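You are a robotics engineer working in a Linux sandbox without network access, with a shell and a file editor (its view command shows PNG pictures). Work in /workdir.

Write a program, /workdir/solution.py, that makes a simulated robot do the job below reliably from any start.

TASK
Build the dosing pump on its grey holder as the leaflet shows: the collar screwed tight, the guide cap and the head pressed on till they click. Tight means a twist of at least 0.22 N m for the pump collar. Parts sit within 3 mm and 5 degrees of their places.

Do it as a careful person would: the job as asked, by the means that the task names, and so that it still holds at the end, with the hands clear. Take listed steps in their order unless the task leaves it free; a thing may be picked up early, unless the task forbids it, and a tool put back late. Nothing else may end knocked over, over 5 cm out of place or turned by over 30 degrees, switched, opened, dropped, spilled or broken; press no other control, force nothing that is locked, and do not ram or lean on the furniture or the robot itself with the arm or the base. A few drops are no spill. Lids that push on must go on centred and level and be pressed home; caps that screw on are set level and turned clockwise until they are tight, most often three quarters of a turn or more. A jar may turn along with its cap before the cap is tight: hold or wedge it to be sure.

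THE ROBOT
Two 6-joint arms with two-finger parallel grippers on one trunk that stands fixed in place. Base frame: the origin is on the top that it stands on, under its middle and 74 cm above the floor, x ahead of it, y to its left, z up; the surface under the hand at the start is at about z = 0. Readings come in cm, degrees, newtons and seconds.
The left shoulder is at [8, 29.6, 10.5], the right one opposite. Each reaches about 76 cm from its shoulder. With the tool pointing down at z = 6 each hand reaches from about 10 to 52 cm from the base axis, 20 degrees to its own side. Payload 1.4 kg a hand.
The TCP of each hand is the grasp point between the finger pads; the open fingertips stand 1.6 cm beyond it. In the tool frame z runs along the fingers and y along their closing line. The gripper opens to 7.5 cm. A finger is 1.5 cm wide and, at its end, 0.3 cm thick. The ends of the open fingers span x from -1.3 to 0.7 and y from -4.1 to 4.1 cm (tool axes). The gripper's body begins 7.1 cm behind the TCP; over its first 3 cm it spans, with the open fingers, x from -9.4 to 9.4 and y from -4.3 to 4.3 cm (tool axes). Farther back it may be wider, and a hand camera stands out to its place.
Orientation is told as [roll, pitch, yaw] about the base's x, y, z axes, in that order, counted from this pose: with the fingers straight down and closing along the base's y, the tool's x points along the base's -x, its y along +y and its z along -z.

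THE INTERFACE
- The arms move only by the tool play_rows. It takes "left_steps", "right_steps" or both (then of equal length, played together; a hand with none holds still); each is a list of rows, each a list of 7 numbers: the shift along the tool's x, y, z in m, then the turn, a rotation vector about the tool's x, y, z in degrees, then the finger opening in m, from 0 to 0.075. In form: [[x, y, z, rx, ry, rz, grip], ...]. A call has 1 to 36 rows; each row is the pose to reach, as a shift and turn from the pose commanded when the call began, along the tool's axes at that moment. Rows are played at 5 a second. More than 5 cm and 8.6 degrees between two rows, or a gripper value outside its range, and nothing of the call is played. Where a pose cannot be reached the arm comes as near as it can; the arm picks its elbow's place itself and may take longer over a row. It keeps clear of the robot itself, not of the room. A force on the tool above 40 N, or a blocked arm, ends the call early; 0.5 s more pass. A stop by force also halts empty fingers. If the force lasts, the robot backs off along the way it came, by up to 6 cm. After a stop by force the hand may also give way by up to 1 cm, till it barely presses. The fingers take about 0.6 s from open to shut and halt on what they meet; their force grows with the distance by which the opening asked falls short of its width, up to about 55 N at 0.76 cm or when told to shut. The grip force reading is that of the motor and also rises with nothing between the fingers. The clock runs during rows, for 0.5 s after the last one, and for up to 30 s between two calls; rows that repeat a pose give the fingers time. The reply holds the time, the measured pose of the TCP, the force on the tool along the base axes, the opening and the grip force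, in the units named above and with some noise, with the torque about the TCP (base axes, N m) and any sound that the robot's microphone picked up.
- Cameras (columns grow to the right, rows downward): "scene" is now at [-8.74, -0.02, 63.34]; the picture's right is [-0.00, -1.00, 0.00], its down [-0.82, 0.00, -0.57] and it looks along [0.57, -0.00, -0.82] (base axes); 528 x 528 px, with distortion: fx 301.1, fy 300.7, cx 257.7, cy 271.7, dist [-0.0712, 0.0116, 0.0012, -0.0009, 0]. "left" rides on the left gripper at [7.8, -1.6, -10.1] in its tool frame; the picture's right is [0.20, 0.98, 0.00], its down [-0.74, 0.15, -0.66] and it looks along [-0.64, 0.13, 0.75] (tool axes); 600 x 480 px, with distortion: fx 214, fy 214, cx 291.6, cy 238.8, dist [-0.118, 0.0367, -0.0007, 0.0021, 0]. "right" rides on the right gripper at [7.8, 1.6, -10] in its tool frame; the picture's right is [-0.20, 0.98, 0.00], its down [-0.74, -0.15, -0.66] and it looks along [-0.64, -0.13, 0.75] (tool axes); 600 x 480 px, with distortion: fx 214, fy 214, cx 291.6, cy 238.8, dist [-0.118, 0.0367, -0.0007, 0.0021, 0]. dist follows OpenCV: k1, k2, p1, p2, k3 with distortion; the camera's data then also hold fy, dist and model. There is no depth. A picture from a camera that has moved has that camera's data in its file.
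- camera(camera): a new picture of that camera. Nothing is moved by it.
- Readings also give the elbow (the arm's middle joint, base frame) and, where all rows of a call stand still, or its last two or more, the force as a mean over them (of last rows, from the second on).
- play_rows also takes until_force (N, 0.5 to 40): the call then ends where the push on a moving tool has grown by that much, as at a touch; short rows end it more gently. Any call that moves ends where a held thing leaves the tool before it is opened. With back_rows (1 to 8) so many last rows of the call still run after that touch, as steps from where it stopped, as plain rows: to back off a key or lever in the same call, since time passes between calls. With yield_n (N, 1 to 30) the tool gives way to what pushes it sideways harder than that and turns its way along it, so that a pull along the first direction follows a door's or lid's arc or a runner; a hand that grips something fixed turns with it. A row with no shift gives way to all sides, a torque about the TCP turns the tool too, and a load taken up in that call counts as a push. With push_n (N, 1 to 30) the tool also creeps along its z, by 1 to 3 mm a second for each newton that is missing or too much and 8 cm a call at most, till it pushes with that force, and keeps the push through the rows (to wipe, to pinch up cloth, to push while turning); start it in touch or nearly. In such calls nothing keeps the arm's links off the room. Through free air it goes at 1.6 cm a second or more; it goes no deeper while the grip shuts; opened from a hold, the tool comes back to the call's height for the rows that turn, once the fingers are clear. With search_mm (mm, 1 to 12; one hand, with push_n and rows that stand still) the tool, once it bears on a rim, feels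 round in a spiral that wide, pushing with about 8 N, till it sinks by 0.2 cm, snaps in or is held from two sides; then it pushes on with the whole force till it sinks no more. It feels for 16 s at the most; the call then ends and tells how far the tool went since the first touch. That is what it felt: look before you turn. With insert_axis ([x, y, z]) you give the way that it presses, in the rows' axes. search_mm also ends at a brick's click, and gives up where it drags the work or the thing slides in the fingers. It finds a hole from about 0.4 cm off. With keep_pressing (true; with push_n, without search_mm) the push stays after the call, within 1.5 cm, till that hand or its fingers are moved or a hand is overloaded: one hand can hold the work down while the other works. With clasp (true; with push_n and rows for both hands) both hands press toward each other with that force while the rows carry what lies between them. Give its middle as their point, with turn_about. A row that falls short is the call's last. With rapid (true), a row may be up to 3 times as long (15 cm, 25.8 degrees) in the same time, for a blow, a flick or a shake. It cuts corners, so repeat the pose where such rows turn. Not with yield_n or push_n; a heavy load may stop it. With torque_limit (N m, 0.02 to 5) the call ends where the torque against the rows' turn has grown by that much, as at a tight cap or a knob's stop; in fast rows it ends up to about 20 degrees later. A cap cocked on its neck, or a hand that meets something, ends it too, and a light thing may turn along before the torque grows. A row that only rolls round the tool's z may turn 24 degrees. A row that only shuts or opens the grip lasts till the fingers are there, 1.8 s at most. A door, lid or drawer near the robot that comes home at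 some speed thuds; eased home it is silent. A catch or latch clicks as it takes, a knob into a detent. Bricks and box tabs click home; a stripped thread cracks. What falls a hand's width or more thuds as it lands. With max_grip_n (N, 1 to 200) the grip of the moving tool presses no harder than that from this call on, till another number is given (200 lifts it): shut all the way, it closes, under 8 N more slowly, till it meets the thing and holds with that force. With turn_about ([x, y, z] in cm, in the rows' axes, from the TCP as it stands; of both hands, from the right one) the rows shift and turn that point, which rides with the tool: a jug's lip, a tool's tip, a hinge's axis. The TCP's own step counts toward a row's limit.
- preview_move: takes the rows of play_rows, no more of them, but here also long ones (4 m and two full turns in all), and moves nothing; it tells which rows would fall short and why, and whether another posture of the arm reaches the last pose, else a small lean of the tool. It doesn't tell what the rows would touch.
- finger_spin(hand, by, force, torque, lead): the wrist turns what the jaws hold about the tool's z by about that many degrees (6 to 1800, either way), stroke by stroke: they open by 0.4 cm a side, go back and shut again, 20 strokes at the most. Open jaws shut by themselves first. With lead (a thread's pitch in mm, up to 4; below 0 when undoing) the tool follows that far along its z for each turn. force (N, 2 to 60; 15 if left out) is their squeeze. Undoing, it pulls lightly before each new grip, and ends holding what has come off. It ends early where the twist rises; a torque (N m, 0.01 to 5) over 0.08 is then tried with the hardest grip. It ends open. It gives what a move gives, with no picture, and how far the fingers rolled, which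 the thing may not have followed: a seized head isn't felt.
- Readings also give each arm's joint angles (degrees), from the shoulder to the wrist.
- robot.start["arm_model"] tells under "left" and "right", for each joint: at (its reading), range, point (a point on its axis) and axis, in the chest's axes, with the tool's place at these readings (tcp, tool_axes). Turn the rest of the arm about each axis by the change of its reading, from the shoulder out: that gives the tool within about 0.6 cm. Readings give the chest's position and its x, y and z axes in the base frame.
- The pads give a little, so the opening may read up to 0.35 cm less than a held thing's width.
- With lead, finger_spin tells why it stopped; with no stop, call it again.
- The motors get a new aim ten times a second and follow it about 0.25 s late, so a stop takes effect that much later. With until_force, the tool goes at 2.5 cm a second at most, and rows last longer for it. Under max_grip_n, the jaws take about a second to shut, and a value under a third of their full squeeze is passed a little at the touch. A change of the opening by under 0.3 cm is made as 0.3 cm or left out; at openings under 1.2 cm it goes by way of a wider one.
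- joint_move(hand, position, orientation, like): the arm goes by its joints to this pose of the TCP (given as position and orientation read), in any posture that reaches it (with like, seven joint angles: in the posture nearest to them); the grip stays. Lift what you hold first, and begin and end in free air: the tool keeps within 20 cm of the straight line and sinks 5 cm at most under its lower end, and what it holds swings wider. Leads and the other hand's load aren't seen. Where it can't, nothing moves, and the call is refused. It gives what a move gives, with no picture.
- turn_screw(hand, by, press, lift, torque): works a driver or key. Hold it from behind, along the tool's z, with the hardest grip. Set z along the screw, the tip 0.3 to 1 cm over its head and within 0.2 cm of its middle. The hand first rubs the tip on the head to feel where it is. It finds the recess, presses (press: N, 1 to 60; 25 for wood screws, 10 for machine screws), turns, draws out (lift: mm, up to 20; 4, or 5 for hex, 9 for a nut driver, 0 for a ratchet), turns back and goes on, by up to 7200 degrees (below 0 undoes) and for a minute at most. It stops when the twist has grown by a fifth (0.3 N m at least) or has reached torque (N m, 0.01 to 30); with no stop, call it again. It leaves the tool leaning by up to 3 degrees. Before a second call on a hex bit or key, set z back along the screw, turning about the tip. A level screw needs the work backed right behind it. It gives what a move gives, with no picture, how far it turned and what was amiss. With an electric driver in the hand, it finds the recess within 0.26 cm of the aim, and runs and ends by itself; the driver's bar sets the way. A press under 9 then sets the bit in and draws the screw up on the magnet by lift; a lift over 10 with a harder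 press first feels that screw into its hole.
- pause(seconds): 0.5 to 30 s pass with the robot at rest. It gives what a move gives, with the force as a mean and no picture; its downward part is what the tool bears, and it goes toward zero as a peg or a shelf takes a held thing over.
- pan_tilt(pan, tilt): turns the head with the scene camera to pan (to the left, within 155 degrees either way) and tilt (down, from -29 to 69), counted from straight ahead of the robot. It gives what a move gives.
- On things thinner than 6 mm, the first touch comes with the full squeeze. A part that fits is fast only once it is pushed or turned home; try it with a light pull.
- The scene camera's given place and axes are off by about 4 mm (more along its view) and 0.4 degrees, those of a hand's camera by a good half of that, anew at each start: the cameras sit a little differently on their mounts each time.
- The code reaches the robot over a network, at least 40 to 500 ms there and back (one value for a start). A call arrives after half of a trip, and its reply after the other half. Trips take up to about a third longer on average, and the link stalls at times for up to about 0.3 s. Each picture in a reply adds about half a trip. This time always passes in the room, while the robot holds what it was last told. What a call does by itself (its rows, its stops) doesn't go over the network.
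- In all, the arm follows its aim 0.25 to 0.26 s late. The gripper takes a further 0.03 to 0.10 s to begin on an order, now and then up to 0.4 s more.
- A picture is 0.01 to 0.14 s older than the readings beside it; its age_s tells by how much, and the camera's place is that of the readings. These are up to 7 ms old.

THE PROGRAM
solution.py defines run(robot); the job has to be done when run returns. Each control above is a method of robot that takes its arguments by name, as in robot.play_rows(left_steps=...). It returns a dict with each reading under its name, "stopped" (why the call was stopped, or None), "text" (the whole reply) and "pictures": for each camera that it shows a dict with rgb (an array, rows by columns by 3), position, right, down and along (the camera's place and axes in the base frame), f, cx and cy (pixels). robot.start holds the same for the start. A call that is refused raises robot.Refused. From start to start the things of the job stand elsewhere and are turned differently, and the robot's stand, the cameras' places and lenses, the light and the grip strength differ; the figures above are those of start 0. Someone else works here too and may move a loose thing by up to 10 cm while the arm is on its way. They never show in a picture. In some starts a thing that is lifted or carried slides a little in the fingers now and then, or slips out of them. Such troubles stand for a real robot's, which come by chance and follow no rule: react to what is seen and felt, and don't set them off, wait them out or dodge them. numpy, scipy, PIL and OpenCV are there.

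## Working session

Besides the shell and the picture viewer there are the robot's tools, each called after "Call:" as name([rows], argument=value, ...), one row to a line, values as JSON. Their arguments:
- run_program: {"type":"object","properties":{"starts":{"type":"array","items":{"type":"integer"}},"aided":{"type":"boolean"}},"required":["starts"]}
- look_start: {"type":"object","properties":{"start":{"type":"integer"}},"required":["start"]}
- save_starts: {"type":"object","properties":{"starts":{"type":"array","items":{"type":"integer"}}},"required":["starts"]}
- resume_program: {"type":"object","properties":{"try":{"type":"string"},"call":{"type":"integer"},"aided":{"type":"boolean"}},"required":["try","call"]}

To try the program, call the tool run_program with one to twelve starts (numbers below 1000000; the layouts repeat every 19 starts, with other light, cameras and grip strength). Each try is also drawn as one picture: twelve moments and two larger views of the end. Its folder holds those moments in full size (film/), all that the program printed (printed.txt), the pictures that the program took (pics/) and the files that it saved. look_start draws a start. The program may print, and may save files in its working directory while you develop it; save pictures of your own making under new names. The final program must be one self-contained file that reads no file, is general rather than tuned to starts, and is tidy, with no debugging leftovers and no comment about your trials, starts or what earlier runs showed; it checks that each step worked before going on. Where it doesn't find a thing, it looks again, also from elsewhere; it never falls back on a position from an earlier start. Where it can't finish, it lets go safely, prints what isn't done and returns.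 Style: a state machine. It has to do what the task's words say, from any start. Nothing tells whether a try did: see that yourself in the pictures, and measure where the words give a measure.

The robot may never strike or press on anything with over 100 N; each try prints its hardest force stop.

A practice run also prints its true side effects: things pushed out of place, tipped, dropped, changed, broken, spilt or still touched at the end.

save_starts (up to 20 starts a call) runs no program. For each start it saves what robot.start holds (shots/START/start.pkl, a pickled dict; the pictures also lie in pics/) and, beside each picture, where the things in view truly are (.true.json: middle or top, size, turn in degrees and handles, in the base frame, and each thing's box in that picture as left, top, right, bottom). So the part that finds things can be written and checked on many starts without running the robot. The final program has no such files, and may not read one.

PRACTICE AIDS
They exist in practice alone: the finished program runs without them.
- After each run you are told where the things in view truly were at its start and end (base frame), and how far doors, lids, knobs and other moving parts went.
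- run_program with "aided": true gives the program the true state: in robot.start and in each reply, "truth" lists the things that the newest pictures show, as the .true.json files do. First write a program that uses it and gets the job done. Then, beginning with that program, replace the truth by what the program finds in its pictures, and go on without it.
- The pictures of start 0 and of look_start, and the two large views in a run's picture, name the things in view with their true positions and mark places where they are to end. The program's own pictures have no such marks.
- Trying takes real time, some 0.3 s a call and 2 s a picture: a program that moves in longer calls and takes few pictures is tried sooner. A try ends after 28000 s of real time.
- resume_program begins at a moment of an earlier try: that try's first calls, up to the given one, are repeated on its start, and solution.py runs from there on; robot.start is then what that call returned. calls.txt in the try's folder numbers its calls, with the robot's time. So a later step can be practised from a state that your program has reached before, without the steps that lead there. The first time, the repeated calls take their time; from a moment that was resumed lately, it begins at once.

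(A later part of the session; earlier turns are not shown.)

```bash
cd /workdir; cat src/d_find.py
```

```text
# ---------------------------------------------------------------- finding things

# A paint's colour on a wall and on a top, where the table's is 1, 1, 1.
LOOKS = np.array([{
    "wood": ((0.65, 0.42, 0.3), (1.05, 0.68, 0.42)), "grey": ((0.6, 0.62, 0.66), (0.8, 0.83, 0.88)),
    "black": ((0.3, 0.3, 0.3), (0.3, 0.3, 0.3)), "white": ((1.05, 1.05, 1.05), (1.42, 1.42, 1.42)),
    "pale": ((1.22, 1.22, 1.22), (1.4, 1.4, 1.4)), "steel": ((0.78, 0.78, 0.78), (0.95, 0.95, 0.95)),
    "red": ((0.95, 0.22, 0.25), (1.3, 0.33, 0.37)), "blue": ((0.25, 0.55, 0.88), (0.45, 0.82, 1.27)),
    "hand": ((0.3, 0.3, 0.3), (0.3, 0.3, 0.3))}[paint] for paint in PAINTS])
COLOURED, PLAIN = ("collar", "cap", "head", "cage"), ("piston", "barrel", "gasket", "spring", "ball")
SURE, LIKELY, FAINT = 0.72, 0.48, 0.3
BENCH_LOW, BENCH_HIGH = np.array([2.0, -42.0]), np.array([58.0, 42.0])
SPOTS = np.stack(np.meshgrid(*map(np.arange, BENCH_LOW, BENCH_HIGH, (0.4, 0.4)), [0.0], indexing="ij"), -1)[:, :, 0]
LEAFLET = [Hull("white", [(x, y, z) for x, z in ((0, 0), (11.5, 27), (15, 0)) for y in (-21, 21)])]


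def surface_points(solids):
    return np.vstack([solid.frame.to_world(solid.corners) for solid in solids])


def silhouette(view, clouds, margin):
    """A mask of the convex outlines of some clouds of points, grown by margin pixels."""
    mask = np.zeros(view.size[::-1], np.uint8)
    for cloud in clouds:
        uv = view.project(cloud)
        uv = uv[uv[:, 0] > -9e3].astype(np.int32)
        if len(uv):
            cv2.fillConvexPoly(mask, cv2.convexHull(uv), 1)
    return cv2.dilate(mask, cv2.getStructuringElement(cv2.MORPH_ELLIPSE, (2 * margin + 1,) * 2)) > 0


def cut_out(image, corner, size):
    """A box of an image, empty where it overhangs."""
    return cv2.warpAffine(image, np.c_[np.eye(2), -corner], tuple(size), flags=cv2.INTER_NEAREST)


def on_table(view, uv, height=0.0):
    """The points at some height that pixels show; far off for those that look upwards."""
    rays = view.rays(uv)
    return view.pose.p + rays * ((height - view.pose.p[2]) / np.minimum(rays[:, 2], -1e-3))[:, None]


def within_bench(points, margin=0.0):
    return ((points[..., :2] > BENCH_LOW - margin) & (points[..., :2] < BENCH_HIGH + margin)).all(-1)


def find_leaflet(view):
    """The leaflet, by its foot: a long line beyond which the picture turns bright. None if there is none."""
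    light = view.colour.mean(-1)

    def brightening(pose, across):
        x, y = np.meshgrid([0.7, -0.6, -1.2, -1.8], across)
        seen = sample(light, view.project(pose.to_world(np.stack([x, y, 0 * x], -1))))
        return seen[:, 0] - seen[:, 1:].max(1)

    lines = [Pose((x, 0, 0), about_z(yaw)) for x in np.arange(40, 64, 0.4) for yaw in range(-12, 13)]
    steps = [np.percentile(brightening(line, np.arange(-18, 18.1, 1.0)), 30) for line in lines]
    line, step = lines[np.argmax(steps)], max(steps)
    if step < 0.03:
        return None
    across = np.arange(-40, 40.1, 0.5)
    middle = across[np.convolve(ramp(brightening(line, across), 0, step) - 0.5, np.ones(85), "same").argmax()]
    return Body("leaflet", line * Pose((-0.8, middle, 0)), LEAFLET)


def features(ratio, steel=0.0):
    """How a picture, scaled by its ground, departs from it: in colour and in fine ripple."""
    return np.dstack([blur(ratio, 0.7) - 1, 7 * np.maximum(ripple_of(ratio) + steel - 0.012, 0)]).astype(np.float32)


class Template:
    """A shape drawn into a small box of a view."""

    def __init__(self, view, body, low, high):
        grid = np.stack(np.meshgrid(*map(np.arange, low, high)), -1)
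        rays = view.rays(grid)
        far, _, self.paint, _ = (a.reshape(grid.shape[:2]) for a in cast([body], view.pose.p, rays))
        points = rays.reshape(grid.shape[:2] + (3,)) * np.minimum(far, 1e3)[..., None]
        down, right = (np.diff(points, axis=axis, prepend=0, append=0) for axis in (0, 1))
        steps = [np.where(np.linalg.norm(a, axis=-1, keepdims=True) < np.linalg.norm(b, axis=-1, keepdims=True), a, b)
                 for a, b in ((down[:-1], down[1:]), (right[:, :-1], right[:, 1:]))]
        top = np.abs(unit(np.cross(*steps))[..., 2:])
        self.colour = LOOKS[self.paint, 0] * (1 - top) + LOOKS[self.paint, 1] * top
        self.window = cv2.dilate((self.paint != NOTHING).astype(np.float32), np.ones((3, 3)), iterations=4)

    def features(self, ground):
        ratio = np.where(self.paint[..., None] == NOTHING, 1.0, self.colour / ground)
        return features(blur(ratio, 0.8), 0.06 * blur(self.paint == PAINTS.index("steel"), 1.0))


class Sighting(NamedTuple):
    score: float
    body: Body


class Foreground:
    """What a view shows in front of the table, the boards and the leaflet, where no clouds of points hide it."""

    def __init__(self, view, clouds, boards, sheets):
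        self.view, colour = view, view.colour
        self.open = ~silhouette(view, clouds, 3)
        coarse = np.stack(np.meshgrid(*[np.arange(1.5, size, 4) for size in view.size]), -1)
        near = within_bench(on_table(view, coarse), 12.0).reshape(coarse.shape[:2])
        self.open &= cv2.resize(near.astype(np.uint8), tuple(view.size), interpolation=cv2.INTER_NEAREST) > 0
        light = colour.mean(-1)
        plain = (np.ptp(colour, axis=-1) < 0.25 * light) & (light > 0.5)
        self.bare = ~silhouette(view, boards + sheets, 3)
        inner = np.ones((7, 7), bool)
        board = ndimage.binary_erosion(silhouette(view, boards, 0), inner[2:, 2:])
        sheet = ndimage.binary_erosion(silhouette(view, sheets, 0), inner)
        sheet &= ndimage.binary_erosion(plain & (light > 0.75), inner[4:, 4:])
        self.grounds, self.features = [], np.zeros(colour.shape[:2] + (4,), np.float32)
        for area, typical in ((self.bare, plain), (board, paint_match("wood", colour) > 0.5), (sheet, plain)):
            usual = area & typical & self.open
            if usual.sum() > 100:
                self.features[area] = features(self._over_ground(usual))[area]
                self.grounds.append((area, np.median(colour[usual], axis=0)))

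    def _over_ground(self, usual):
        """The picture divided by the smooth colour of some of its pixels, odd ones left out."""
        colour, weight = self.view.colour, usual
        mean = np.r_[np.median(colour[usual], axis=0), 1.0].astype(np.float32)
        for tolerance in (0.2, 0.1, 0.1):
            small = cv2.resize(np.dstack([colour, np.ones_like(usual)]) * weight[..., None], None, fx=0.25, fy=0.25,
                               interpolation=cv2.INTER_AREA)
            small = cv2.resize(blur(small, 2.5) + 0.02 * blur(small, 8.0) + 1e-4 * mean, tuple(self.view.size))
            ratio = colour / small[..., :3] * small[..., 3:]
            weight = usual & (np.abs(ratio.mean(-1) - 1) < tolerance)
        return ratio

    def close(self, body):
        """Leave out a body that has been recognised."""
        self.open &= ~silhouette(self.view, body.clouds, 1)

    def tiles(self, paint, size):
        """Middles of the squares of the picture in which something of a paint may be."""
        colour = self.view.colour
        fitting = paint_match(paint, colour) > 0.7 if paint in ("red", "blue", "wood") else np.ptp(colour, axis=-1) < 0.3
        rows, columns = np.nonzero(fitting & self.open & (np.linalg.norm(self.features, axis=-1) > 0.17))
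        squares, counts = np.unique(np.c_[columns, rows] // size, axis=0, return_counts=True)
        return squares[counts > 5] * size + size // 2

    def _scores(self, template, corner, span):
        """How well the template fits, from 0 to 1, at each shift up to span pixels."""
        box = (corner - span, np.add(template.window.shape[::-1], 2 * span))
        sums = np.zeros((4, 2 * span + 1, 2 * span + 1))
        for area, ground in self.grounds:
            weight = np.float32(cut_out(np.uint8(area & self.open), *box))
            if weight.any():
                seen, expected = cut_out(self.features, *box) * weight[..., None], template.features(ground)
                sums += [cv2.matchTemplate(image, kernel, cv2.TM_CCORR) for image, kernel in (
                    (seen, expected), ((seen ** 2).sum(-1), template.window),
                    (weight, (expected ** 2).sum(-1)), (weight, np.float32(template.paint != NOTHING)))]
        shared, there, wanted, shown = np.maximum(sums, 1e-3)
        likeness = shared / np.sqrt((there + 0.002 * template.window.sum()) * wanted)
        return likeness * ramp(shared / wanted, 0.1, 0.5) * ramp(shown / (template.paint != NOTHING).sum(), 0.15, 0.75) ** 0.5

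    def likeness(self, name, stance, spots, span=22):
        """How much the picture looks like a shape with its middle over each spot, and how much of that it shows."""
        view, points = self.view, stance.to_world(surface_points(SHAPES[name]))
        lift, scores = UP * (points[:, 2].max() / 2), np.zeros(view.size[::-1] + 2 * span + 1, np.float32)
        for pixel in self.tiles(SHAPES[name][0].paint, 2 * span):
            spot = on_table(view, pixel, lift[2])[0] - lift
            uv = view.project(points + spot)
            low, high = np.floor(uv.min(0)).astype(int) - 4, np.ceil(uv.max(0)).astype(int) + 5
            if within_bench(spot, 12.0) and (high - low).max() < 170:
                template = Template(view, Body(name, stance.shifted(spot)), low, high)
                rows, columns = (slice(middle - span, middle + span + 1) for middle in pixel[::-1])
                scores[rows, columns] = self._scores(template, low, span)
        uv = view.project(spots + lift)
        shown = sample(blur(self.open, 2.0), uv) * view.shows(uv)
        return sample(scores, uv) * shown, shown

    def contours(self, name, spots):
        """The same by edges alone, for an upright round shape whose colour says little."""
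        view, body = self.view, Body(name, Pose())
        dy, dx = np.gradient(blur(np.log(view.colour.mean(-1) + 0.02), 0.6))
        grain = blur(np.dstack([dy * dy - dx * dx, -2 * dx * dy]) / (dx * dx + dy * dy + 0.008 ** 2)[..., None], 0.8)
        grain = np.float32(np.dstack([grain, np.ones_like(dx)]) * self.open[..., None])
        away = (spots - view.pose.p) * [1, 1, 0]
        bands = np.round(7 * np.log(np.maximum(np.linalg.norm(away, axis=-1), 5))) * view.shows(view.project(spots + 5 * UP))
        score, shown = np.zeros((2,) + bands.shape)
        for band in np.unique(bands[bands > 0]):
            eye, here = np.array([-np.exp(band / 7), 0, view.pose.p[2]]), bands == band
            points, tangents = map(np.vstack, zip(*[solid.edges(eye, 0.9) for solid in body.solids]))
            aside = 0.03 * unit(np.cross(tangents, points - eye))
            depths = [cast([body], eye, unit(points + side - eye))[0] for side in (aside, -aside)]
            near, far = np.sort(depths, axis=0) - np.linalg.norm(points - eye, axis=1)
            rim, ahead = (np.abs(near) < 0.4) & (far > 1), unit(away[here])
            axes = np.stack([ahead, np.cross(UP, ahead), 0 * ahead + UP], 1)
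            points = spots[here, None] + points[rim] @ axes
            uv = view.project(points)
            u, v = np.moveaxis(unit(view.project(points + 0.05 * tangents[rim] @ axes) - uv), -1, 0)
            seen = sample(grain, uv) * view.shows(uv)[..., None]
            score[here] = 1.35 * (seen[..., 0] * (u * u - v * v) + seen[..., 1] * 2 * u * v).mean(1)
            shown[here] = seen[..., 2].mean(1)
        return score, shown

    def close_strangers(self):
        """Leave out the coloured things that are left, and tell their centres, radii and heights."""
        view, things = self.view, []
        colour, eye = view.colour, view.pose.p
        vivid = self.open & self.bare & (np.ptp(colour, axis=-1) > 0.6 * colour.mean(-1) + 0.1)
        self.open &= ~ndimage.binary_dilation(vivid, iterations=4)
        for hue in range(3):
            labels, count = ndimage.label(ndimage.binary_closing(vivid & (colour.argmax(-1) == hue), iterations=2))
            for label in np.flatnonzero(np.bincount(labels.ravel())[1:] > 20) + 1:
                spots = on_table(view, np.argwhere(labels == label)[:, ::-1]) - eye
                ranges, angles = np.hypot(*spots.T[:2]), np.arctan2(spots[:, 1], spots[:, 0])
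                radius = np.ptp(angles) * ranges.min() / 2 + 0.2
                centre = eye + about_z(np.degrees(angles.min() + angles.max()) / 2)[:, 0] * (ranges.min() + radius)
                height = eye[2] * (1 - (ranges.min() + radius) / ranges.max())
                if radius < 6 and within_bench(centre, 4.0):
                    things.append((centre, radius + 0.6, 1.3 * height + 1.0))
        return things


def uppermost(view, axis):
    """What a view down the barrel shows last put into it, by the colours along some circles."""
    def circles(height, radii, image=view.colour):
        angle = np.linspace(0, 2 * np.pi, 72, endpoint=False)
        around = np.reshape(radii, (-1, 1, 1)) * np.c_[np.cos(angle), np.sin(angle), 0 * angle]
        return sample(image, view.project(axis + height * UP + around))

    def red_share(colour):
        return np.mean(colour[..., 0] - colour[..., 1] > 0.15 * colour.mean(-1))

    rim = circles(MOUTH, 1.69)
    white, cage = np.median(rim), red_share(circles(4.6, (0.55, 0.65, 0.75))) > 0.45
    across = circles(7.6, np.arange(0.85, 1.56, 0.05)).mean(-1) / white
    valleys = np.maximum(np.minimum.accumulate(across), np.minimum.accumulate(across[::-1])[::-1])
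    coils = np.median((across - valleys).max(0)) > 0.12
    crossed = np.percentile(circles(MOUTH, (1.69, 1.8, 2.0), view.ripple), 85) > 0.08 * white
    if red_share(rim) > 0.15 or coils and (crossed or not cage):
        return "blocked"
    if cage:
        return "spring" if coils else "cage"
    return "ball" if np.median(circles(3.5, 0.55)) < 0.6 * white else "nothing"


def radius_of(name):
    return np.linalg.norm(surface_points(SHAPES[name][:1])[:, :2], axis=1).max()


def height_of(name):
    return surface_points(SHAPES[name])[:, 2].max()


def stances(name):
    """The ways in which a shape may stand, as poses with its middle over the origin."""
    return [Pose((0, 0, 0), about_z(yaw)) for yaw in range(0, 360, 15 if name == "head" else 360)]


def aim_spout(head, views):
    """Turn the head to where the views show its spout, unless that is about where it points already."""
    yaws = head.pose.yaw + np.arange(0, 360, 2.0)
    spout = np.linspace((3.4, 0, 2.2), (6.0, 0, 2.2), 8)
    points, blue = np.array([Pose(head.pose.p, about_z(yaw)).to_world(spout) for yaw in yaws]), 0
    for view in views:
        uv = view.project(points)
        blue += np.where(view.shows(uv), paint_match("blue", sample(view.colour, uv)), 0.3).mean(1)
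    blue = ndimage.gaussian_filter1d(blue, 2.0, mode="wrap")
    if blue.max() > blue[0] + 0.15:
        head.pose = Pose(head.pose.p, about_z(yaws[blue.argmax()]))


def locate(grounds, name, spots, free):
    """The free spot at which the views agree best that a shape is."""
    best = Sighting(0.0, None)
    for stance in stances(name):
        by_edges = name == "barrel"
        scores, shown = np.swapaxes([ground.contours(name, spots) if by_edges else ground.likeness(name, stance, spots)
                                     for ground in grounds], 0, 1)
        nearby, shown = ndimage.maximum_filter([scores, shown], (1, 1, 3, 3)).sum(1)
        merit = (0.9 * nearby + 0.1 * scores.sum(0)) / np.maximum(shown, min(len(grounds), 2)) * free
        at = np.unravel_index(merit.argmax(), merit.shape)
        if merit[at] > best.score:
            best = Sighting(merit[at], Body(name, stance.shifted(spots[at])))
    if best.body and name == "head":
        aim_spout(best.body, [ground.view for ground in grounds])
    return best
```

```bash
cd /workdir; cat src/e_arms.py
```

```text
# ---------------------------------------------------------------- the arms

TABLE_POINTS = np.array(list(itertools.product(np.arange(10, 50, 1.5), np.arange(-32, 30, 1.5), [0.0])))


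class Setback(Exception):
    """A step did not go as planned."""


TROUBLE = (Setback, ArithmeticError, LookupError, ValueError)


class Link:
    """The robot and its newest readings."""

    def __init__(self, robot):
        self.robot, self.reading, self.clicked = robot, robot.start, False

    def call(self, control, **arguments):
        try:
            reply = getattr(self.robot, control)(**arguments)
        except self.robot.Refused as refusal:
            raise Setback(f"{control} was refused: {refusal}") from refusal
        if "left_position" in reply:
            self.reading = reply
        self.clicked |= any(line.startswith("heard") and ("snap" in line or "click" in line) for line in reply["text"].splitlines())
        return reply

    def view(self, camera):
        view = View(self.call("camera", camera=camera)["pictures"][camera], TABLE_POINTS)
        view.camera = camera
        return view


class Chain:
    """The joints of one arm as the robot's own model gives them."""

    def __init__(self, model, chest):
        self.used = [i for i, (low, high) in enumerate(model["range"]) if high > low]
        self.zero, self.range = (np.array(model[key])[self.used] for key in ("at", "range"))
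        self.points = np.array(model["point"])[self.used] + chest
        self.axes = unit(np.array(model["axis"])[self.used])
        self.end = Pose(np.add(model["tcp"], chest), squared_up(np.transpose(model["tool_axes"])))

    def frames(self, q):
        """The tool's pose, and a point and the axis of each joint."""
        link, points, axes = Pose(), [], []
        for angle, point, axis in zip(np.radians(q - self.zero), self.points, self.axes):
            points.append(link.to_world(point))
            axes.append(link.R @ axis)
            rotation = turn(axis * angle)
            link = link * Pose(point - rotation @ point, rotation)
        return link * self.end, np.array(points), np.array(axes)

    def tool(self, q):
        return self.frames(q)[0]

    def jacobian(self, q):
        tool, points, axes = self.frames(q)
        return tool, np.vstack([np.cross(axes, tool.p - points).T, axes.T])

    def solve(self, pose, seed=None):
        """Joint angles, whatever their ranges, that give the pose or come near it."""
        if seed is None:
            swing = bearing(pose.p - self.points[0]) - bearing(self.end.p - self.points[0])
            seed = self.zero + np.eye(6)[0] * self.axes[0, 2] * wrap(swing)
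        q, weights = np.array(seed, float), np.array([1, 1, 1, 20, 20, 20.0])
        for _ in range(25):
            tool, jacobian = self.jacobian(q)
            miss, jacobian = tool.step_to(pose) * weights, jacobian * weights[:, None]
            if np.linalg.norm(miss) < 2e-3:
                break
            step = np.linalg.solve(jacobian.T @ jacobian + 0.5 * np.eye(6), jacobian.T @ miss)
            q += np.degrees(step * min(1, 0.5 / np.abs(step).max()))
        return q


def eased(count):
    """Shares of a way, for so many rows, that begin and end gently."""
    t = np.arange(1, count + 1) / count
    return (t + t * t * (3 - 2 * t)) / 2


class Arm:
    """One arm with its camera. Poses are true ones, as far as pictures have corrected the readings."""

    # Degrees by which each joint trails its command: unloaded, and for each cm of lever that the hand's weight has.
    FRICTION = np.array([0.33, 0.03, 0.07, 0.72, 0.47, 0.5])
    LOAD_FRICTION = np.array([0.0, 0.035, 0.035, 0.038, 0.0, 0.0])
    SAG = np.array([0.0, -0.08, -0.16, -0.05, 0.0, 0.0])
    STIFFNESS = np.array([80.0, 80.0, 80.0, 10.0, 10.0, 10.0])
    WIDEST = 7.5

    def __init__(self, link, hand):
        self.link, self.hand = link, hand
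        start = link.reading
        self.chain = Chain(start["arm_model"][hand], start["chest position"])
        self.offsets, self.base_shift, self.drift = np.zeros(6), np.zeros(3), np.zeros(6)
        self.learnt = np.zeros(6)
        self.command, self.grip = self.read_pose, min(self.opening, self.WIDEST)
        self.mount = self.command.inverse() * View(start["pictures"][hand], TABLE_POINTS).stated

    @property
    def read_pose(self):
        return Pose(self.link.reading[f"{self.hand}_position"], tool_axes(*self.link.reading[f"{self.hand}_orientation"]))

    @property
    def opening(self):
        return self.link.reading[f"{self.hand}_opening"]

    @property
    def q(self):
        return self.chain.solve(self.read_pose, np.array(self.link.reading[f"{self.hand}_joint angles"])[self.chain.used])

    @property
    def pose(self):
        return self.pose_at(self.q)

    def pose_at(self, q):
        return self.chain.tool(q + self.offsets).shifted(self.base_shift).stepped(self.drift)

    @property
    def lag(self):
        """How far friction holds each joint from its command."""
        q = self.q
        return self.chain.solve(self.command, q) - q - self.SAG

    def friction(self, q):
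        tool, pivots, axes = self.chain.frames(q)
        levers = (np.cross(tool.to_world([0, 0, -10]) - pivots, UP) * axes).sum(1)
        return self.FRICTION + self.LOAD_FRICTION * np.abs(levers) + np.clip(self.learnt, -0.25, 0.35)

    def joints_for(self, pose, seed=None, margin=2.5):
        """The joint readings at a pose, or None if it is out of reach."""
        q = self.chain.solve(pose.stepped(-self.drift).shifted(-self.base_shift), seed) - self.offsets
        low, high = self.chain.range.T
        there = np.abs(self.pose_at(q).step_to(pose)).max() < 0.003
        return q if there and (q > low + margin).all() and (q < high - margin).all() else None

    def reaches(self, pose, rise):
        """Whether the tool gets to a pose, and to some way above it, with room to spare."""
        postures = (self.joints_for(pose.shifted(UP * z), margin=4.0) for z in (0, rise))
        return all(q is not None and self.own_room(q) > 0 for q in postures)

    def own_room(self, q):
        """How far the open hand is from where the robot stops it for its own base and upper arm."""
        tool, (base, shoulder, elbow, *_), _ = self.chain.frames(q)
        return min(cKDTree(np.linspace(a, b, 12)).query(tool.to_world(OPEN_HAND))[0].min() - keep
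                   for a, b, keep in ((base * [1, 1, 0], base + 4 * UP, 8.2), (shoulder, elbow, 6.0)))

    def heading_to(self, point):
        return bearing(point - self.chain.points[0])

    def look(self):
        view = self.link.view(self.hand)
        view.joints, view.pose = self.q, self.pose * self.mount
        view.fingers = Fingers(view, self.mount, self.opening)
        return view

    def trust(self, view):
        """Take over where a fitted picture says that the hand is."""
        self.drift = np.zeros(6)
        self.drift = self.pose_at(view.joints).step_to(view.pose * self.mount.inverse())

    def find_mount(self):
        """Find how the camera sits on the hand, from the fingers in its picture."""
        view = self.look()
        view.pose, view.hidden[int(0.6 * view.size[1]):] = self.mount, 1
        fingers = Body("fingers", Pose(), finger_solids(self.opening))
        shifts = {(view, fingers): Outline(view, [fingers]).best_shift(view, 12)}
        fit([view], [fingers], [Prior(view, self.mount, 0.3, 0.25)], (4, 3, 2, 2), shifts)
        self.mount = view.pose

    def calibrate(self, views, landmark):
        """Find the joints' offsets from pictures that were fitted to a landmark."""
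        def misses(x):
            self.offsets, self.base_shift = x[:6], x[6:]
            rows = [x / np.r_[np.full(6, 3.0), 0.5, 0.5, 0.15]]
            for view in views:
                error = self.pose_at(view.joints) * self.mount * view.pose.inverse()
                rows += [(error.to_world(landmark) - landmark) / 0.12, np.degrees(turn_vector(error.R)) / 0.35]
            return np.concatenate(rows)

        self.drift = np.zeros(6)
        return np.abs(misses(least_squares(misses, np.zeros(9), loss="soft_l1", diff_step=1e-3, x_scale=1.0).x)).max()

    def anchor(self):
        """Command the pose that is read. Rows count from the command, which a stop leaves unknown."""
        pose, reading = self.read_pose, self.link.reading
        with contextlib.suppress(Setback):
            self.link.call("joint_move", hand=self.hand, position=reading[f"{self.hand}_position"],
                           orientation=reading[f"{self.hand}_orientation"], like=reading[f"{self.hand}_joint angles"])
            self.command = pose

    def play(self, aims, **options):
        """Play rows through the aims, which are poses as the robot reads them."""
        for first in range(0, len(aims), 36):
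            chunk, start = aims[first:first + 36], self.command
            steps = [self.command.inverse() * aim for aim in chunk]
            rows = [np.r_[s.p / 100, np.degrees(turn_vector(s.R)), self.grip / 100].tolist() for s in steps]
            reply = self.link.call("play_rows", **{f"{self.hand}_steps": rows}, **options)
            if reply["stopped"] or "out of reach" in reply["text"]:
                self.command = self.read_pose
                self.anchor()
                if not reply["stopped"] and min(np.linalg.norm(p - chunk[-1].p) for p in (start.p, self.command.p)) > 2.0:
                    raise Setback(f"the {self.hand} arm fell short")
                break
            self.command = chunk[-1]
        return reply

    def follow(self, path, hold=2, load=None, **options):
        """Move through joint readings, each command leading its joint by what friction takes.

        load is a force, in newtons, that the tool is to put on what it touches at the end.
        """
        here, way, aims = self.q, np.zeros(6), []
        lag = np.clip(self.lag, -self.friction(here) - 0.6, self.friction(here) + 0.6)
        stuck = np.where(np.abs(path[-1] - here) < 0.8, lag, 0)
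        for q in path:
            moved = np.abs(q - here) > 0.1
            way, here = np.where(moved, np.sign(q - here), way), np.where(moved, q, here)
            aims.append(here + self.SAG + np.where(way, way * np.maximum(self.friction(q), way * stuck), 0.5 * lag))
        if load is not None:
            aims.append(aims[-1] + np.degrees(self.chain.jacobian(here)[1][:3].T @ load / 100 / self.STIFFNESS))
        reply = self.play(self._spaced(aims) + [self.chain.tool(aims[-1])] * hold, **options)
        if load is None and not options and not reply["stopped"]:
            self.learnt += 0.15 * np.clip(way * self.lag - self.friction(here), -0.4, 0.4) * np.abs(way)
        return reply

    def move(self, path, **options):
        """Follow a path in free air. Near its own body the robot may have bent the last command unannounced."""
        if (np.abs(self.lag) > self.friction(self.q) + 0.7).any():
            self.anchor()
        return self.follow(path, **options)

    def _spaced(self, aims):
        poses, last = [], self.chain.solve(self.command, self.q)
        for q in aims:
            step = self.chain.tool(last).step_to(self.chain.tool(q))
            count = int(max(np.linalg.norm(step[:3]) / 4.6, np.degrees(np.linalg.norm(step[3:])) / 8.0)) + 1
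            poses += [self.chain.tool(last + (q - last) * (i + 1) / count) for i in range(count)]
            last = q
        return poses

    def line(self, goal, pace):
        """Joint readings along the straight way to a pose, pace cm apart."""
        start, q, path = self.pose, self.q, []
        step = start.step_to(goal)
        length = max(np.linalg.norm(step[:3]), np.degrees(np.linalg.norm(step[3:])) / 4)
        for share in eased(int(length / pace) + 2):
            q = self.joints_for(start.stepped(step * share), q, margin=1.2)
            if q is None:
                raise Setback(f"the {self.hand} hand cannot reach {np.round(goal.p)}")
            path.append(q)
        return path

    def slide(self, goal, pace=1.5, **options):
        return self.move(self.line(goal, pace), **options)

    def rise(self, height):
        return self.slide(self.pose.shifted(UP * height))

    def nudge(self, point, goal, axes, joints, **options):
        """Bring a point of the tool frame to a goal, along some base axes and by some joints alone."""
        q, here = self.q, self.pose.to_world(point)
        _, pivots, directions = self.chain.frames(q + self.offsets)
        levers = np.cross(directions, here - pivots).T[np.ix_(axes, joints)]
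        step = np.zeros(6)
        step[joints] = np.degrees(np.linalg.pinv(levers) @ (goal - here)[axes])
        return self.move([q + step * share for share in eased(int(np.abs(step).max() / 0.5) + 1)], **options)

    def trim(self, point, goal):
        """Take out what friction has left of a sideways miss, with the wrist, whose levers are short."""
        for _ in range(4):
            if np.linalg.norm((self.pose.to_world(point) - goal)[:2]) > 0.055:
                self.nudge(point, goal, [0, 1], [3, 4, 5])

    def settle(self, goal, tolerance=0.2):
        """Take out what is left of a miss in height."""
        for _ in range(3):
            if abs(self.pose.p[2] - goal.p[2]) > tolerance:
                self.nudge(np.zeros(3), goal.p, [2], [1])

    def set_grip(self, opening, force=None):
        self.grip = float(np.clip(opening, 0.0, self.WIDEST))
        return self.play([self.command] * 2, **({"max_grip_n": force} if force else {}))
```

```bash
cd /workdir; cat src/f_bench.py src/g_plan.py
```

```text
# ---------------------------------------------------------------- the bench and ways across it

# Cuts across a finger up to its heel, and the gripper's body with its camera, in the tool frame.
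FINGER_ROOM = np.array(FINGER[:4] + [(-6.0, -9.2, 0.9, 2.3), (-7.1, -9.4, 0.9, 2.3)])[::-1]
LINK_RADIUS = 4.5
BODY_POINTS = np.array(list(itertools.product(np.linspace(-9.4, 9.4, 11), np.linspace(-4.3, 4.3, 6), (-7.1, -10, -13))))


def hand_points(opening):
    points = []
    for z in np.linspace(1.6, -7.1, 12):
        far, near, thickness = (np.interp(z, FINGER_ROOM[:, 0], FINGER_ROOM[:, i]) for i in (1, 2, 3))
        across = np.linspace(far, near, int(near - far) + 2)
        points += [(x, side * (opening / 2 + y), z) for x in across for side in (-1, 1) for y in (0, thickness)]
    return np.vstack([points, BODY_POINTS])


OPEN_HAND = hand_points(7.5)


class Post:
    """An upright obstacle: a rectangle with rounded corners, from the table up to a height."""

    def __init__(self, centre, top, radius=0.0, half=(0.0, 0.0), yaw=0.0):
        self.frame, self.top = Pose(np.r_[centre[:2], 0.0], about_z(yaw)), top
        self.radius, self.half = radius, np.array(half)

    def distance(self, points):
        local = self.frame.to_local(points)
        out = np.abs(local[..., :2]) - self.half
        side = np.linalg.norm(np.maximum(out, 0), axis=-1) + np.minimum(out.max(-1), 0) - self.radius
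        above = local[..., 2] - self.top
        return np.where((side > 0) & (above > 0), np.hypot(side, above), np.maximum(side, above))


class Wall:
    """A body of one convex solid, as an obstacle."""

    def __init__(self, body):
        self.pose, self.planes = body.pose, body.solids[0].planes

    def distance(self, points):
        return (self.pose.to_local(points) @ self.planes[:, :3].T + self.planes[:, 3]).max(-1)


def link_points(arm, q):
    """Points along the middle of an arm's links."""
    joints = arm.chain.frames(q)[1]
    return np.vstack([np.linspace(a, b, 6) for a, b in zip(joints[1:], joints[2:])])


def arm_clouds(arm):
    """Clouds of points whose convex outlines cover an arm in a picture."""
    ball = ALL_AROUND * (LINK_RADIUS + 1)
    joints, points = arm.chain.frames(arm.q)[1], hand_points(arm.opening)
    fingers, body = np.split(points, [-len(BODY_POINTS)])
    camera = np.vstack([arm.mount.p + 0.6 * ball, body])
    plate = joints[0] * [1, 1, 0] + list(itertools.product((-5, 5), (-11, 11), (0, 1)))
    return [np.vstack([a + ball, b + ball]) for a, b in zip(joints, joints[1:])] + [plate] + [
        arm.pose.to_world(cloud) for cloud in (fingers[fingers[:, 1] < 0], fingers[fingers[:, 1] > 0], camera)]


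class OtherArm:
    """An arm that stands still, as an obstacle."""

    def __init__(self, arm, q):
        self.hand = cKDTree(arm.pose_at(q).to_world(hand_points(arm.opening)))
        self.links = cKDTree(link_points(arm, q))

    def distance(self, points):
        return np.minimum(self.hand.query(points)[0] - 1.0, self.links.query(points)[0] - LINK_RADIUS)


def posts_of(body):
    """Posts that enclose a body, one for each of its solids."""
    posts = []
    for solid in body.solids:
        frame = body.pose * solid.frame
        if isinstance(solid, Hull):
            low, high = solid.corners.min(0), solid.corners.max(0)
            posts.append(Post(frame.to_world((low + high) / 2), frame.p[2] + high[2], 0, (high - low)[:2] / 2, frame.yaw))
        elif isinstance(solid, Ball):
            posts.append(Post(frame.p, frame.p[2] + solid.radius, solid.radius))
        else:
            radius, length = solid.a.max(0)
            a, b = frame.to_world([UP * solid.a[:, 1].min(), UP * length])
            top = max(a[2], b[2]) + radius * np.sin(np.radians(frame.tilt))
            posts.append(Post((a + b) / 2, top, radius, (np.linalg.norm((b - a)[:2]) / 2, 0), bearing(b - a)))
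    return posts


MAST = [Post((0, 0), 70.0, 3.0), Post((0, 0), 3.5, 0.0, (6.0, 6.0))]
PLATES = [Post((6, y), 0.5, 0.0, (7.5, 12.0)) for y in (-30, 30)]
SHOULDERS = [Post((6, y), 15.0, 6.5) for y in (-30, 30)]
MAST_CLOUD = np.array(list(itertools.product((-6, 6), (-6, 6), (0, 10))))


class Bench:
    """What stands where."""

    def __init__(self):
        self.holder = self.tray = self.leaflet = None
        self.built, self.loose, self.strangers = [], {}, []

    @property
    def fixed(self):
        return [body for body in (self.holder, self.tray) if body] + self.built

    def _posts(self, bodies):
        return [post for body in bodies + ([Body("bar", self.tray.pose)] if self.tray else []) for post in posts_of(body)]

    def _surroundings(self):
        return self.strangers + ([Wall(self.leaflet)] if self.leaflet else []) + MAST

    def on_pump(self, point):
        return np.linalg.norm((point - self.holder.pose.p)[:2]) < 4.5 and point[2] > 1.5

    def obstacles(self, taken=None):
        """All but a part that is to be taken, and but the pump if that part is stuck on it."""
        fixed = [self.tray] if taken and self.on_pump(taken.pose.p) else self.fixed
        loose = [body for body in self.loose.values() if not taken or body.name != taken.name]
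        return self._posts(fixed + loose) + self._surroundings()

    def places(self, radius, bodies=()):
        """The bench's spots, raised onto the boards, and at which of them a thing has room besides some bodies."""
        spots, free = SPOTS.copy(), np.ones(SPOTS.shape[:2], bool)
        for post in self._posts(self.fixed):
            if post.top < 2:
                over = post.distance(SPOTS - 9 * UP) < radius - 0.9
                spots[over, 2] = np.maximum(spots[over, 2], post.top)
        tall = [post for post in self._posts(self.fixed) if post.top >= 2]
        for obstacle in tall + [post for body in bodies for post in posts_of(body)] + self._surroundings() + PLATES:
            free &= obstacle.distance(SPOTS + 0.2 * UP) > radius - 0.5
        if self.leaflet:
            beyond, aside, _ = np.moveaxis(self.leaflet.pose.to_local(SPOTS), -1, 0)
            free &= (beyond < 0) | (np.abs(np.abs(aside) - 31) < 7)
        return spots, free


def clearance(points, obstacles):
    return min((obstacle.distance(points).min() for obstacle in obstacles), default=np.inf)


def sweep(arm, start, end):
    """Joint readings along the direct way between two postures."""
    step = arm.pose_at(start).step_to(arm.pose_at(end))
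    rows = max(np.linalg.norm(step[:3]) / 3.0, np.degrees(np.linalg.norm(step[3:])) / 5.5, np.abs(end - start).max() / 7)
    return [start + (end - start) * share for share in eased(int(rows) + 2)]


def raised(arm, pose, height):
    """The posture above a pose at some height, leaning the tool as far as that takes."""
    heading = bearing(-pose.R[:, 0])
    spot = np.r_[pose.p[:2], max(height, pose.p[2])]
    radial = arm.heading_to(spot)
    for axes in [pose.R] + [leaning(h, lean) for h in (heading, radial) for lean in (20, 28, 36, 44)]:
        q = arm.joints_for(Pose(spot, axes), margin=4.0)
        if q is not None:
            return q
    return None


def route(arm, goal, points, obstacles):
    """The simplest way to a pose on which the given points of the tool frame keep clear."""
    end = arm.joints_for(goal)
    if end is None:
        raise Setback(f"the {arm.hand} hand cannot reach {np.round(goal.p)}")

    def room(path):
        cloud = np.array([arm.pose_at(q).to_world(points) for q in path])
        links = np.array([link_points(arm, q) for q in path])
        rooms = [np.minimum(each.distance(cloud).min(1), each.distance(links).min(1) - LINK_RADIUS) for each in obstacles]
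        return np.min(rooms + [cloud[..., 2].min(1), [2.0 + arm.own_room(q) for q in path]], axis=0)

    def spare(path):
        """The least room beyond what is wanted, which is less only near tight ends."""
        away = np.linalg.norm([arm.pose_at(q).p - [arm.pose.p, goal.p] for q in path], axis=-1)
        return (room(path) - np.minimum(2.5, (at_ends - 0.3 + 0.3 * away).min(1))).min()

    at_ends, ways = room([arm.q, end]), []
    for height in (0, 12, 16, 20, 24):
        up, over = raised(arm, arm.pose, height), raised(arm, goal, height)
        for stops in ([up], [over], [up, over]) if height else ([],):
            if all(q is not None for q in stops):
                stops = [arm.q] + stops + [end]
                path = [q for a, b in zip(stops, stops[1:]) if np.abs(b - a).max() > 0.5 for q in sweep(arm, a, b)]
                path = path or [end]
                ways.append((spare(path), path))
                if ways[-1][0] >= 0:
                    return path
    return max(ways, key=lambda way: way[0])[1]


# ---------------------------------------------------------------- the steps and their grasps

class Step(NamedTuple):
    part: str
    width: float    # across the place where the fingers take it
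    tip: float      # height of the fingertips over its foot
    squeeze: float  # newtons
    over: float     # height of its foot when it is just clear of what is built so far
    entry: float    # ... when it has to be well centred
    seat: float     # ... to which it is lowered
    rest: float     # ... when it is in place; 0 if it drops out of sight
    aside: float = 0.0  # from its axis to the wall by which it is taken


STEPS = [
    Step("gasket", 0.6, -0.2, 12, 8.1, 8.1, 8.0, 8.0, aside=2.15),
    Step("barrel", 3.52, 7.0, 25, 8.3, 8.3, 1.76, 1.8),
    Step("ball", 1.6, 0.25, 15, 10.1, 10.1, 10.1, 0),
    Step("cage", 2.95, 0.95, 15, 10.1, 10.1, 9.35, 0),
    Step("spring", 2.6, 1.7, 10, 10.1, 10.1, 8.7, 0),
    Step("piston", 1.3, 5.4, 25, 10.1, 10.1, 8.2, 7.85),
    Step("collar", 5.68, 0.75, 25, 15.7, 8.7, 7.55, 7.7),
    Step("cap", 4.2, 0.3, 40, 15.7, 14.5, 9.3, 9.3),
    Step("head", 3.96, 1.3, 40, 15.7, 15.6, 14.2, 13.95),
]
PRESSED = ("cap", "head")
PLAY = {"piston": ((0.05, 0.05, 0.3), (2, 2, 0.1)), "head": (0.3, (4, 4, 5))}  # in shift and turn, when in place
PINCH = np.array([0.05, 0.0, 1.15])
TIP_CORNERS = np.array([(x, 0.0, z) for z, far, near, _ in FINGER[:2] for x in (far, near)])
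LOOK_HEIGHT = 4.5
LOOKOUTS = ((65, 18, 18), (30, 18, 18), (20, 29, 24), (-5, 20, 18))  # inwards of straight ahead, reach, lean
SPOUT_YAW = -90.0
GLANCES = ((0, 55), (12, 48), (-12, 62))  # pan and tilt of the head
PATIENCE = 8
SCREW_LEAN, STROKE, THREAD_PITCH = 15.0, 85.0, 0.38
TIGHT = 0.22  # N m
TIGHT_HEIGHT = 6.9


class Grasp(NamedTuple):
    arm: Arm
    heading: float
    lean: float
    opening: float
    aside: float = 0.0
    roll: float = 0.0

    def pose(self, step, part):
        """The tool's pose with its fingers at a part. The angles count as if that stood upright."""
        axes = turn(about_z(self.heading)[:, 0] * np.radians(self.roll)) @ leaning(self.heading, self.lean)
        overhang = -((TIP_CORNERS - PINCH) @ axes[2]).min() + 0.01 * abs(self.roll)
        return Pose(part.p, part.tipping) * Pose(UP * (step.tip + overhang) - axes @ (PINCH + [0, self.aside, 0]), axes)


def carried(body, tool):
    """Where a body is in the tool frame. Any side of the ball may count as its foot."""
    in_hand = tool.inverse() * body.pose
    if body.name == "ball":
        return Pose(in_hand.to_world(UP * BALL_RADIUS), leaning(0, 20).T) * Pose(-UP * BALL_RADIUS)
    return in_hand


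def parked(arm, outwards):
    shoulder = arm.chain.points[0] * [1, 1, 0]
    heading = outwards * np.sign(shoulder[1])
    return Pose(shoulder + about_z(heading) @ [max(18, outwards / 3), 0, 24], leaning(heading, 30))


def stood(in_hand, foot, heading):
    """The upright pose of a held part with its foot at a point, when the hand has some heading."""
    return Pose(foot, about_z(heading + 90 - bearing(in_hand.R[1])))


def grasps(arms, step, body, obstacles, failed):
    """The grasps that reach a standing part and keep clear of the rest, the best first; unlike ones that failed."""
    foot, middle = body.pose.p, body.pose.p + UP * max(step.tip, 0.8)
    near = [obstacle for obstacle in obstacles + SHOULDERS if obstacle.distance(foot[None])[0] < 20]
    openings = {min(step.width + spare, Arm.WIDEST) for spare in (2.2, 1.4, 0.8)}
    swept = {opening: np.vstack([hand_points(step.width), hand_points(opening)]) for opening in openings}
    rolls = (0, -10, 10, -16, 16) if step.part == "ball" else (0,)
    options = [Grasp(arm, arm.heading_to(foot) + swing, *rest) for arm, swing, *rest in itertools.product(
        arms, range(-105, 106, 15), range(-8, 43, 5), openings, {step.aside, -step.aside}, rolls)]

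    def effort(grasp):
        reach = np.linalg.norm((foot - grasp.arm.chain.points[0])[:2])
        swing = abs(grasp.heading - grasp.arm.heading_to(foot))
        tried = sum(other.arm is grasp.arm and abs(other.heading - grasp.heading) < 25 for other in failed)
        slant = (abs(grasp.lean - 20) + 3 * max(grasp.lean - 32, 0) + abs(grasp.roll)) / 15
        return swing / 60 + slant + max(reach - 32, 0) / 10 - grasp.opening / 2 + 0.8 * tried

    if step.part == "head":
        options = [grasp for grasp in options if abs(abs(wrap(body.pose.yaw - grasp.heading)) - 90) > 42 and effort(grasp) < -1]
    queue = sorted((effort(grasp), i, False) for i, grasp in enumerate(options))
    while queue:
        cost, i, rated = heapq.heappop(queue)
        grasp = options[i]
        tool = grasp.pose(step, body.pose)
        if not rated:
            points = tool.to_world(swept[grasp.opening])
            room = min(clearance(points, near), points[-len(BODY_POINTS):, 2].min())
            if step.aside and room <= 0.1:  # the tips may come to rest on what the part lies on
                points[:, 2] = np.maximum(points[:, 2], foot[2] + 0.2)
                room = 0.11 if clearance(points, near) > 0.1 else room
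            if room > 0.1 and (points[:, 2].min() > 0 or not grasp.roll):
                sight = middle + np.arange(1.5, 10, 0.5)[:, None] * unit(tool.to_world(grasp.arm.mount.p) - middle)
                hidden = np.clip(0.8 - clearance(sight, near), 0, 1)
                heapq.heappush(queue, (cost + 3 * max(1.5 - room, 0) ** 2 + 3 * hidden, i, True))
        elif grasp.arm.reaches(tool, LOOK_HEIGHT):
            if clearance(link_points(grasp.arm, grasp.arm.joints_for(tool)), obstacles) > LINK_RADIUS:
                yield grasp
```

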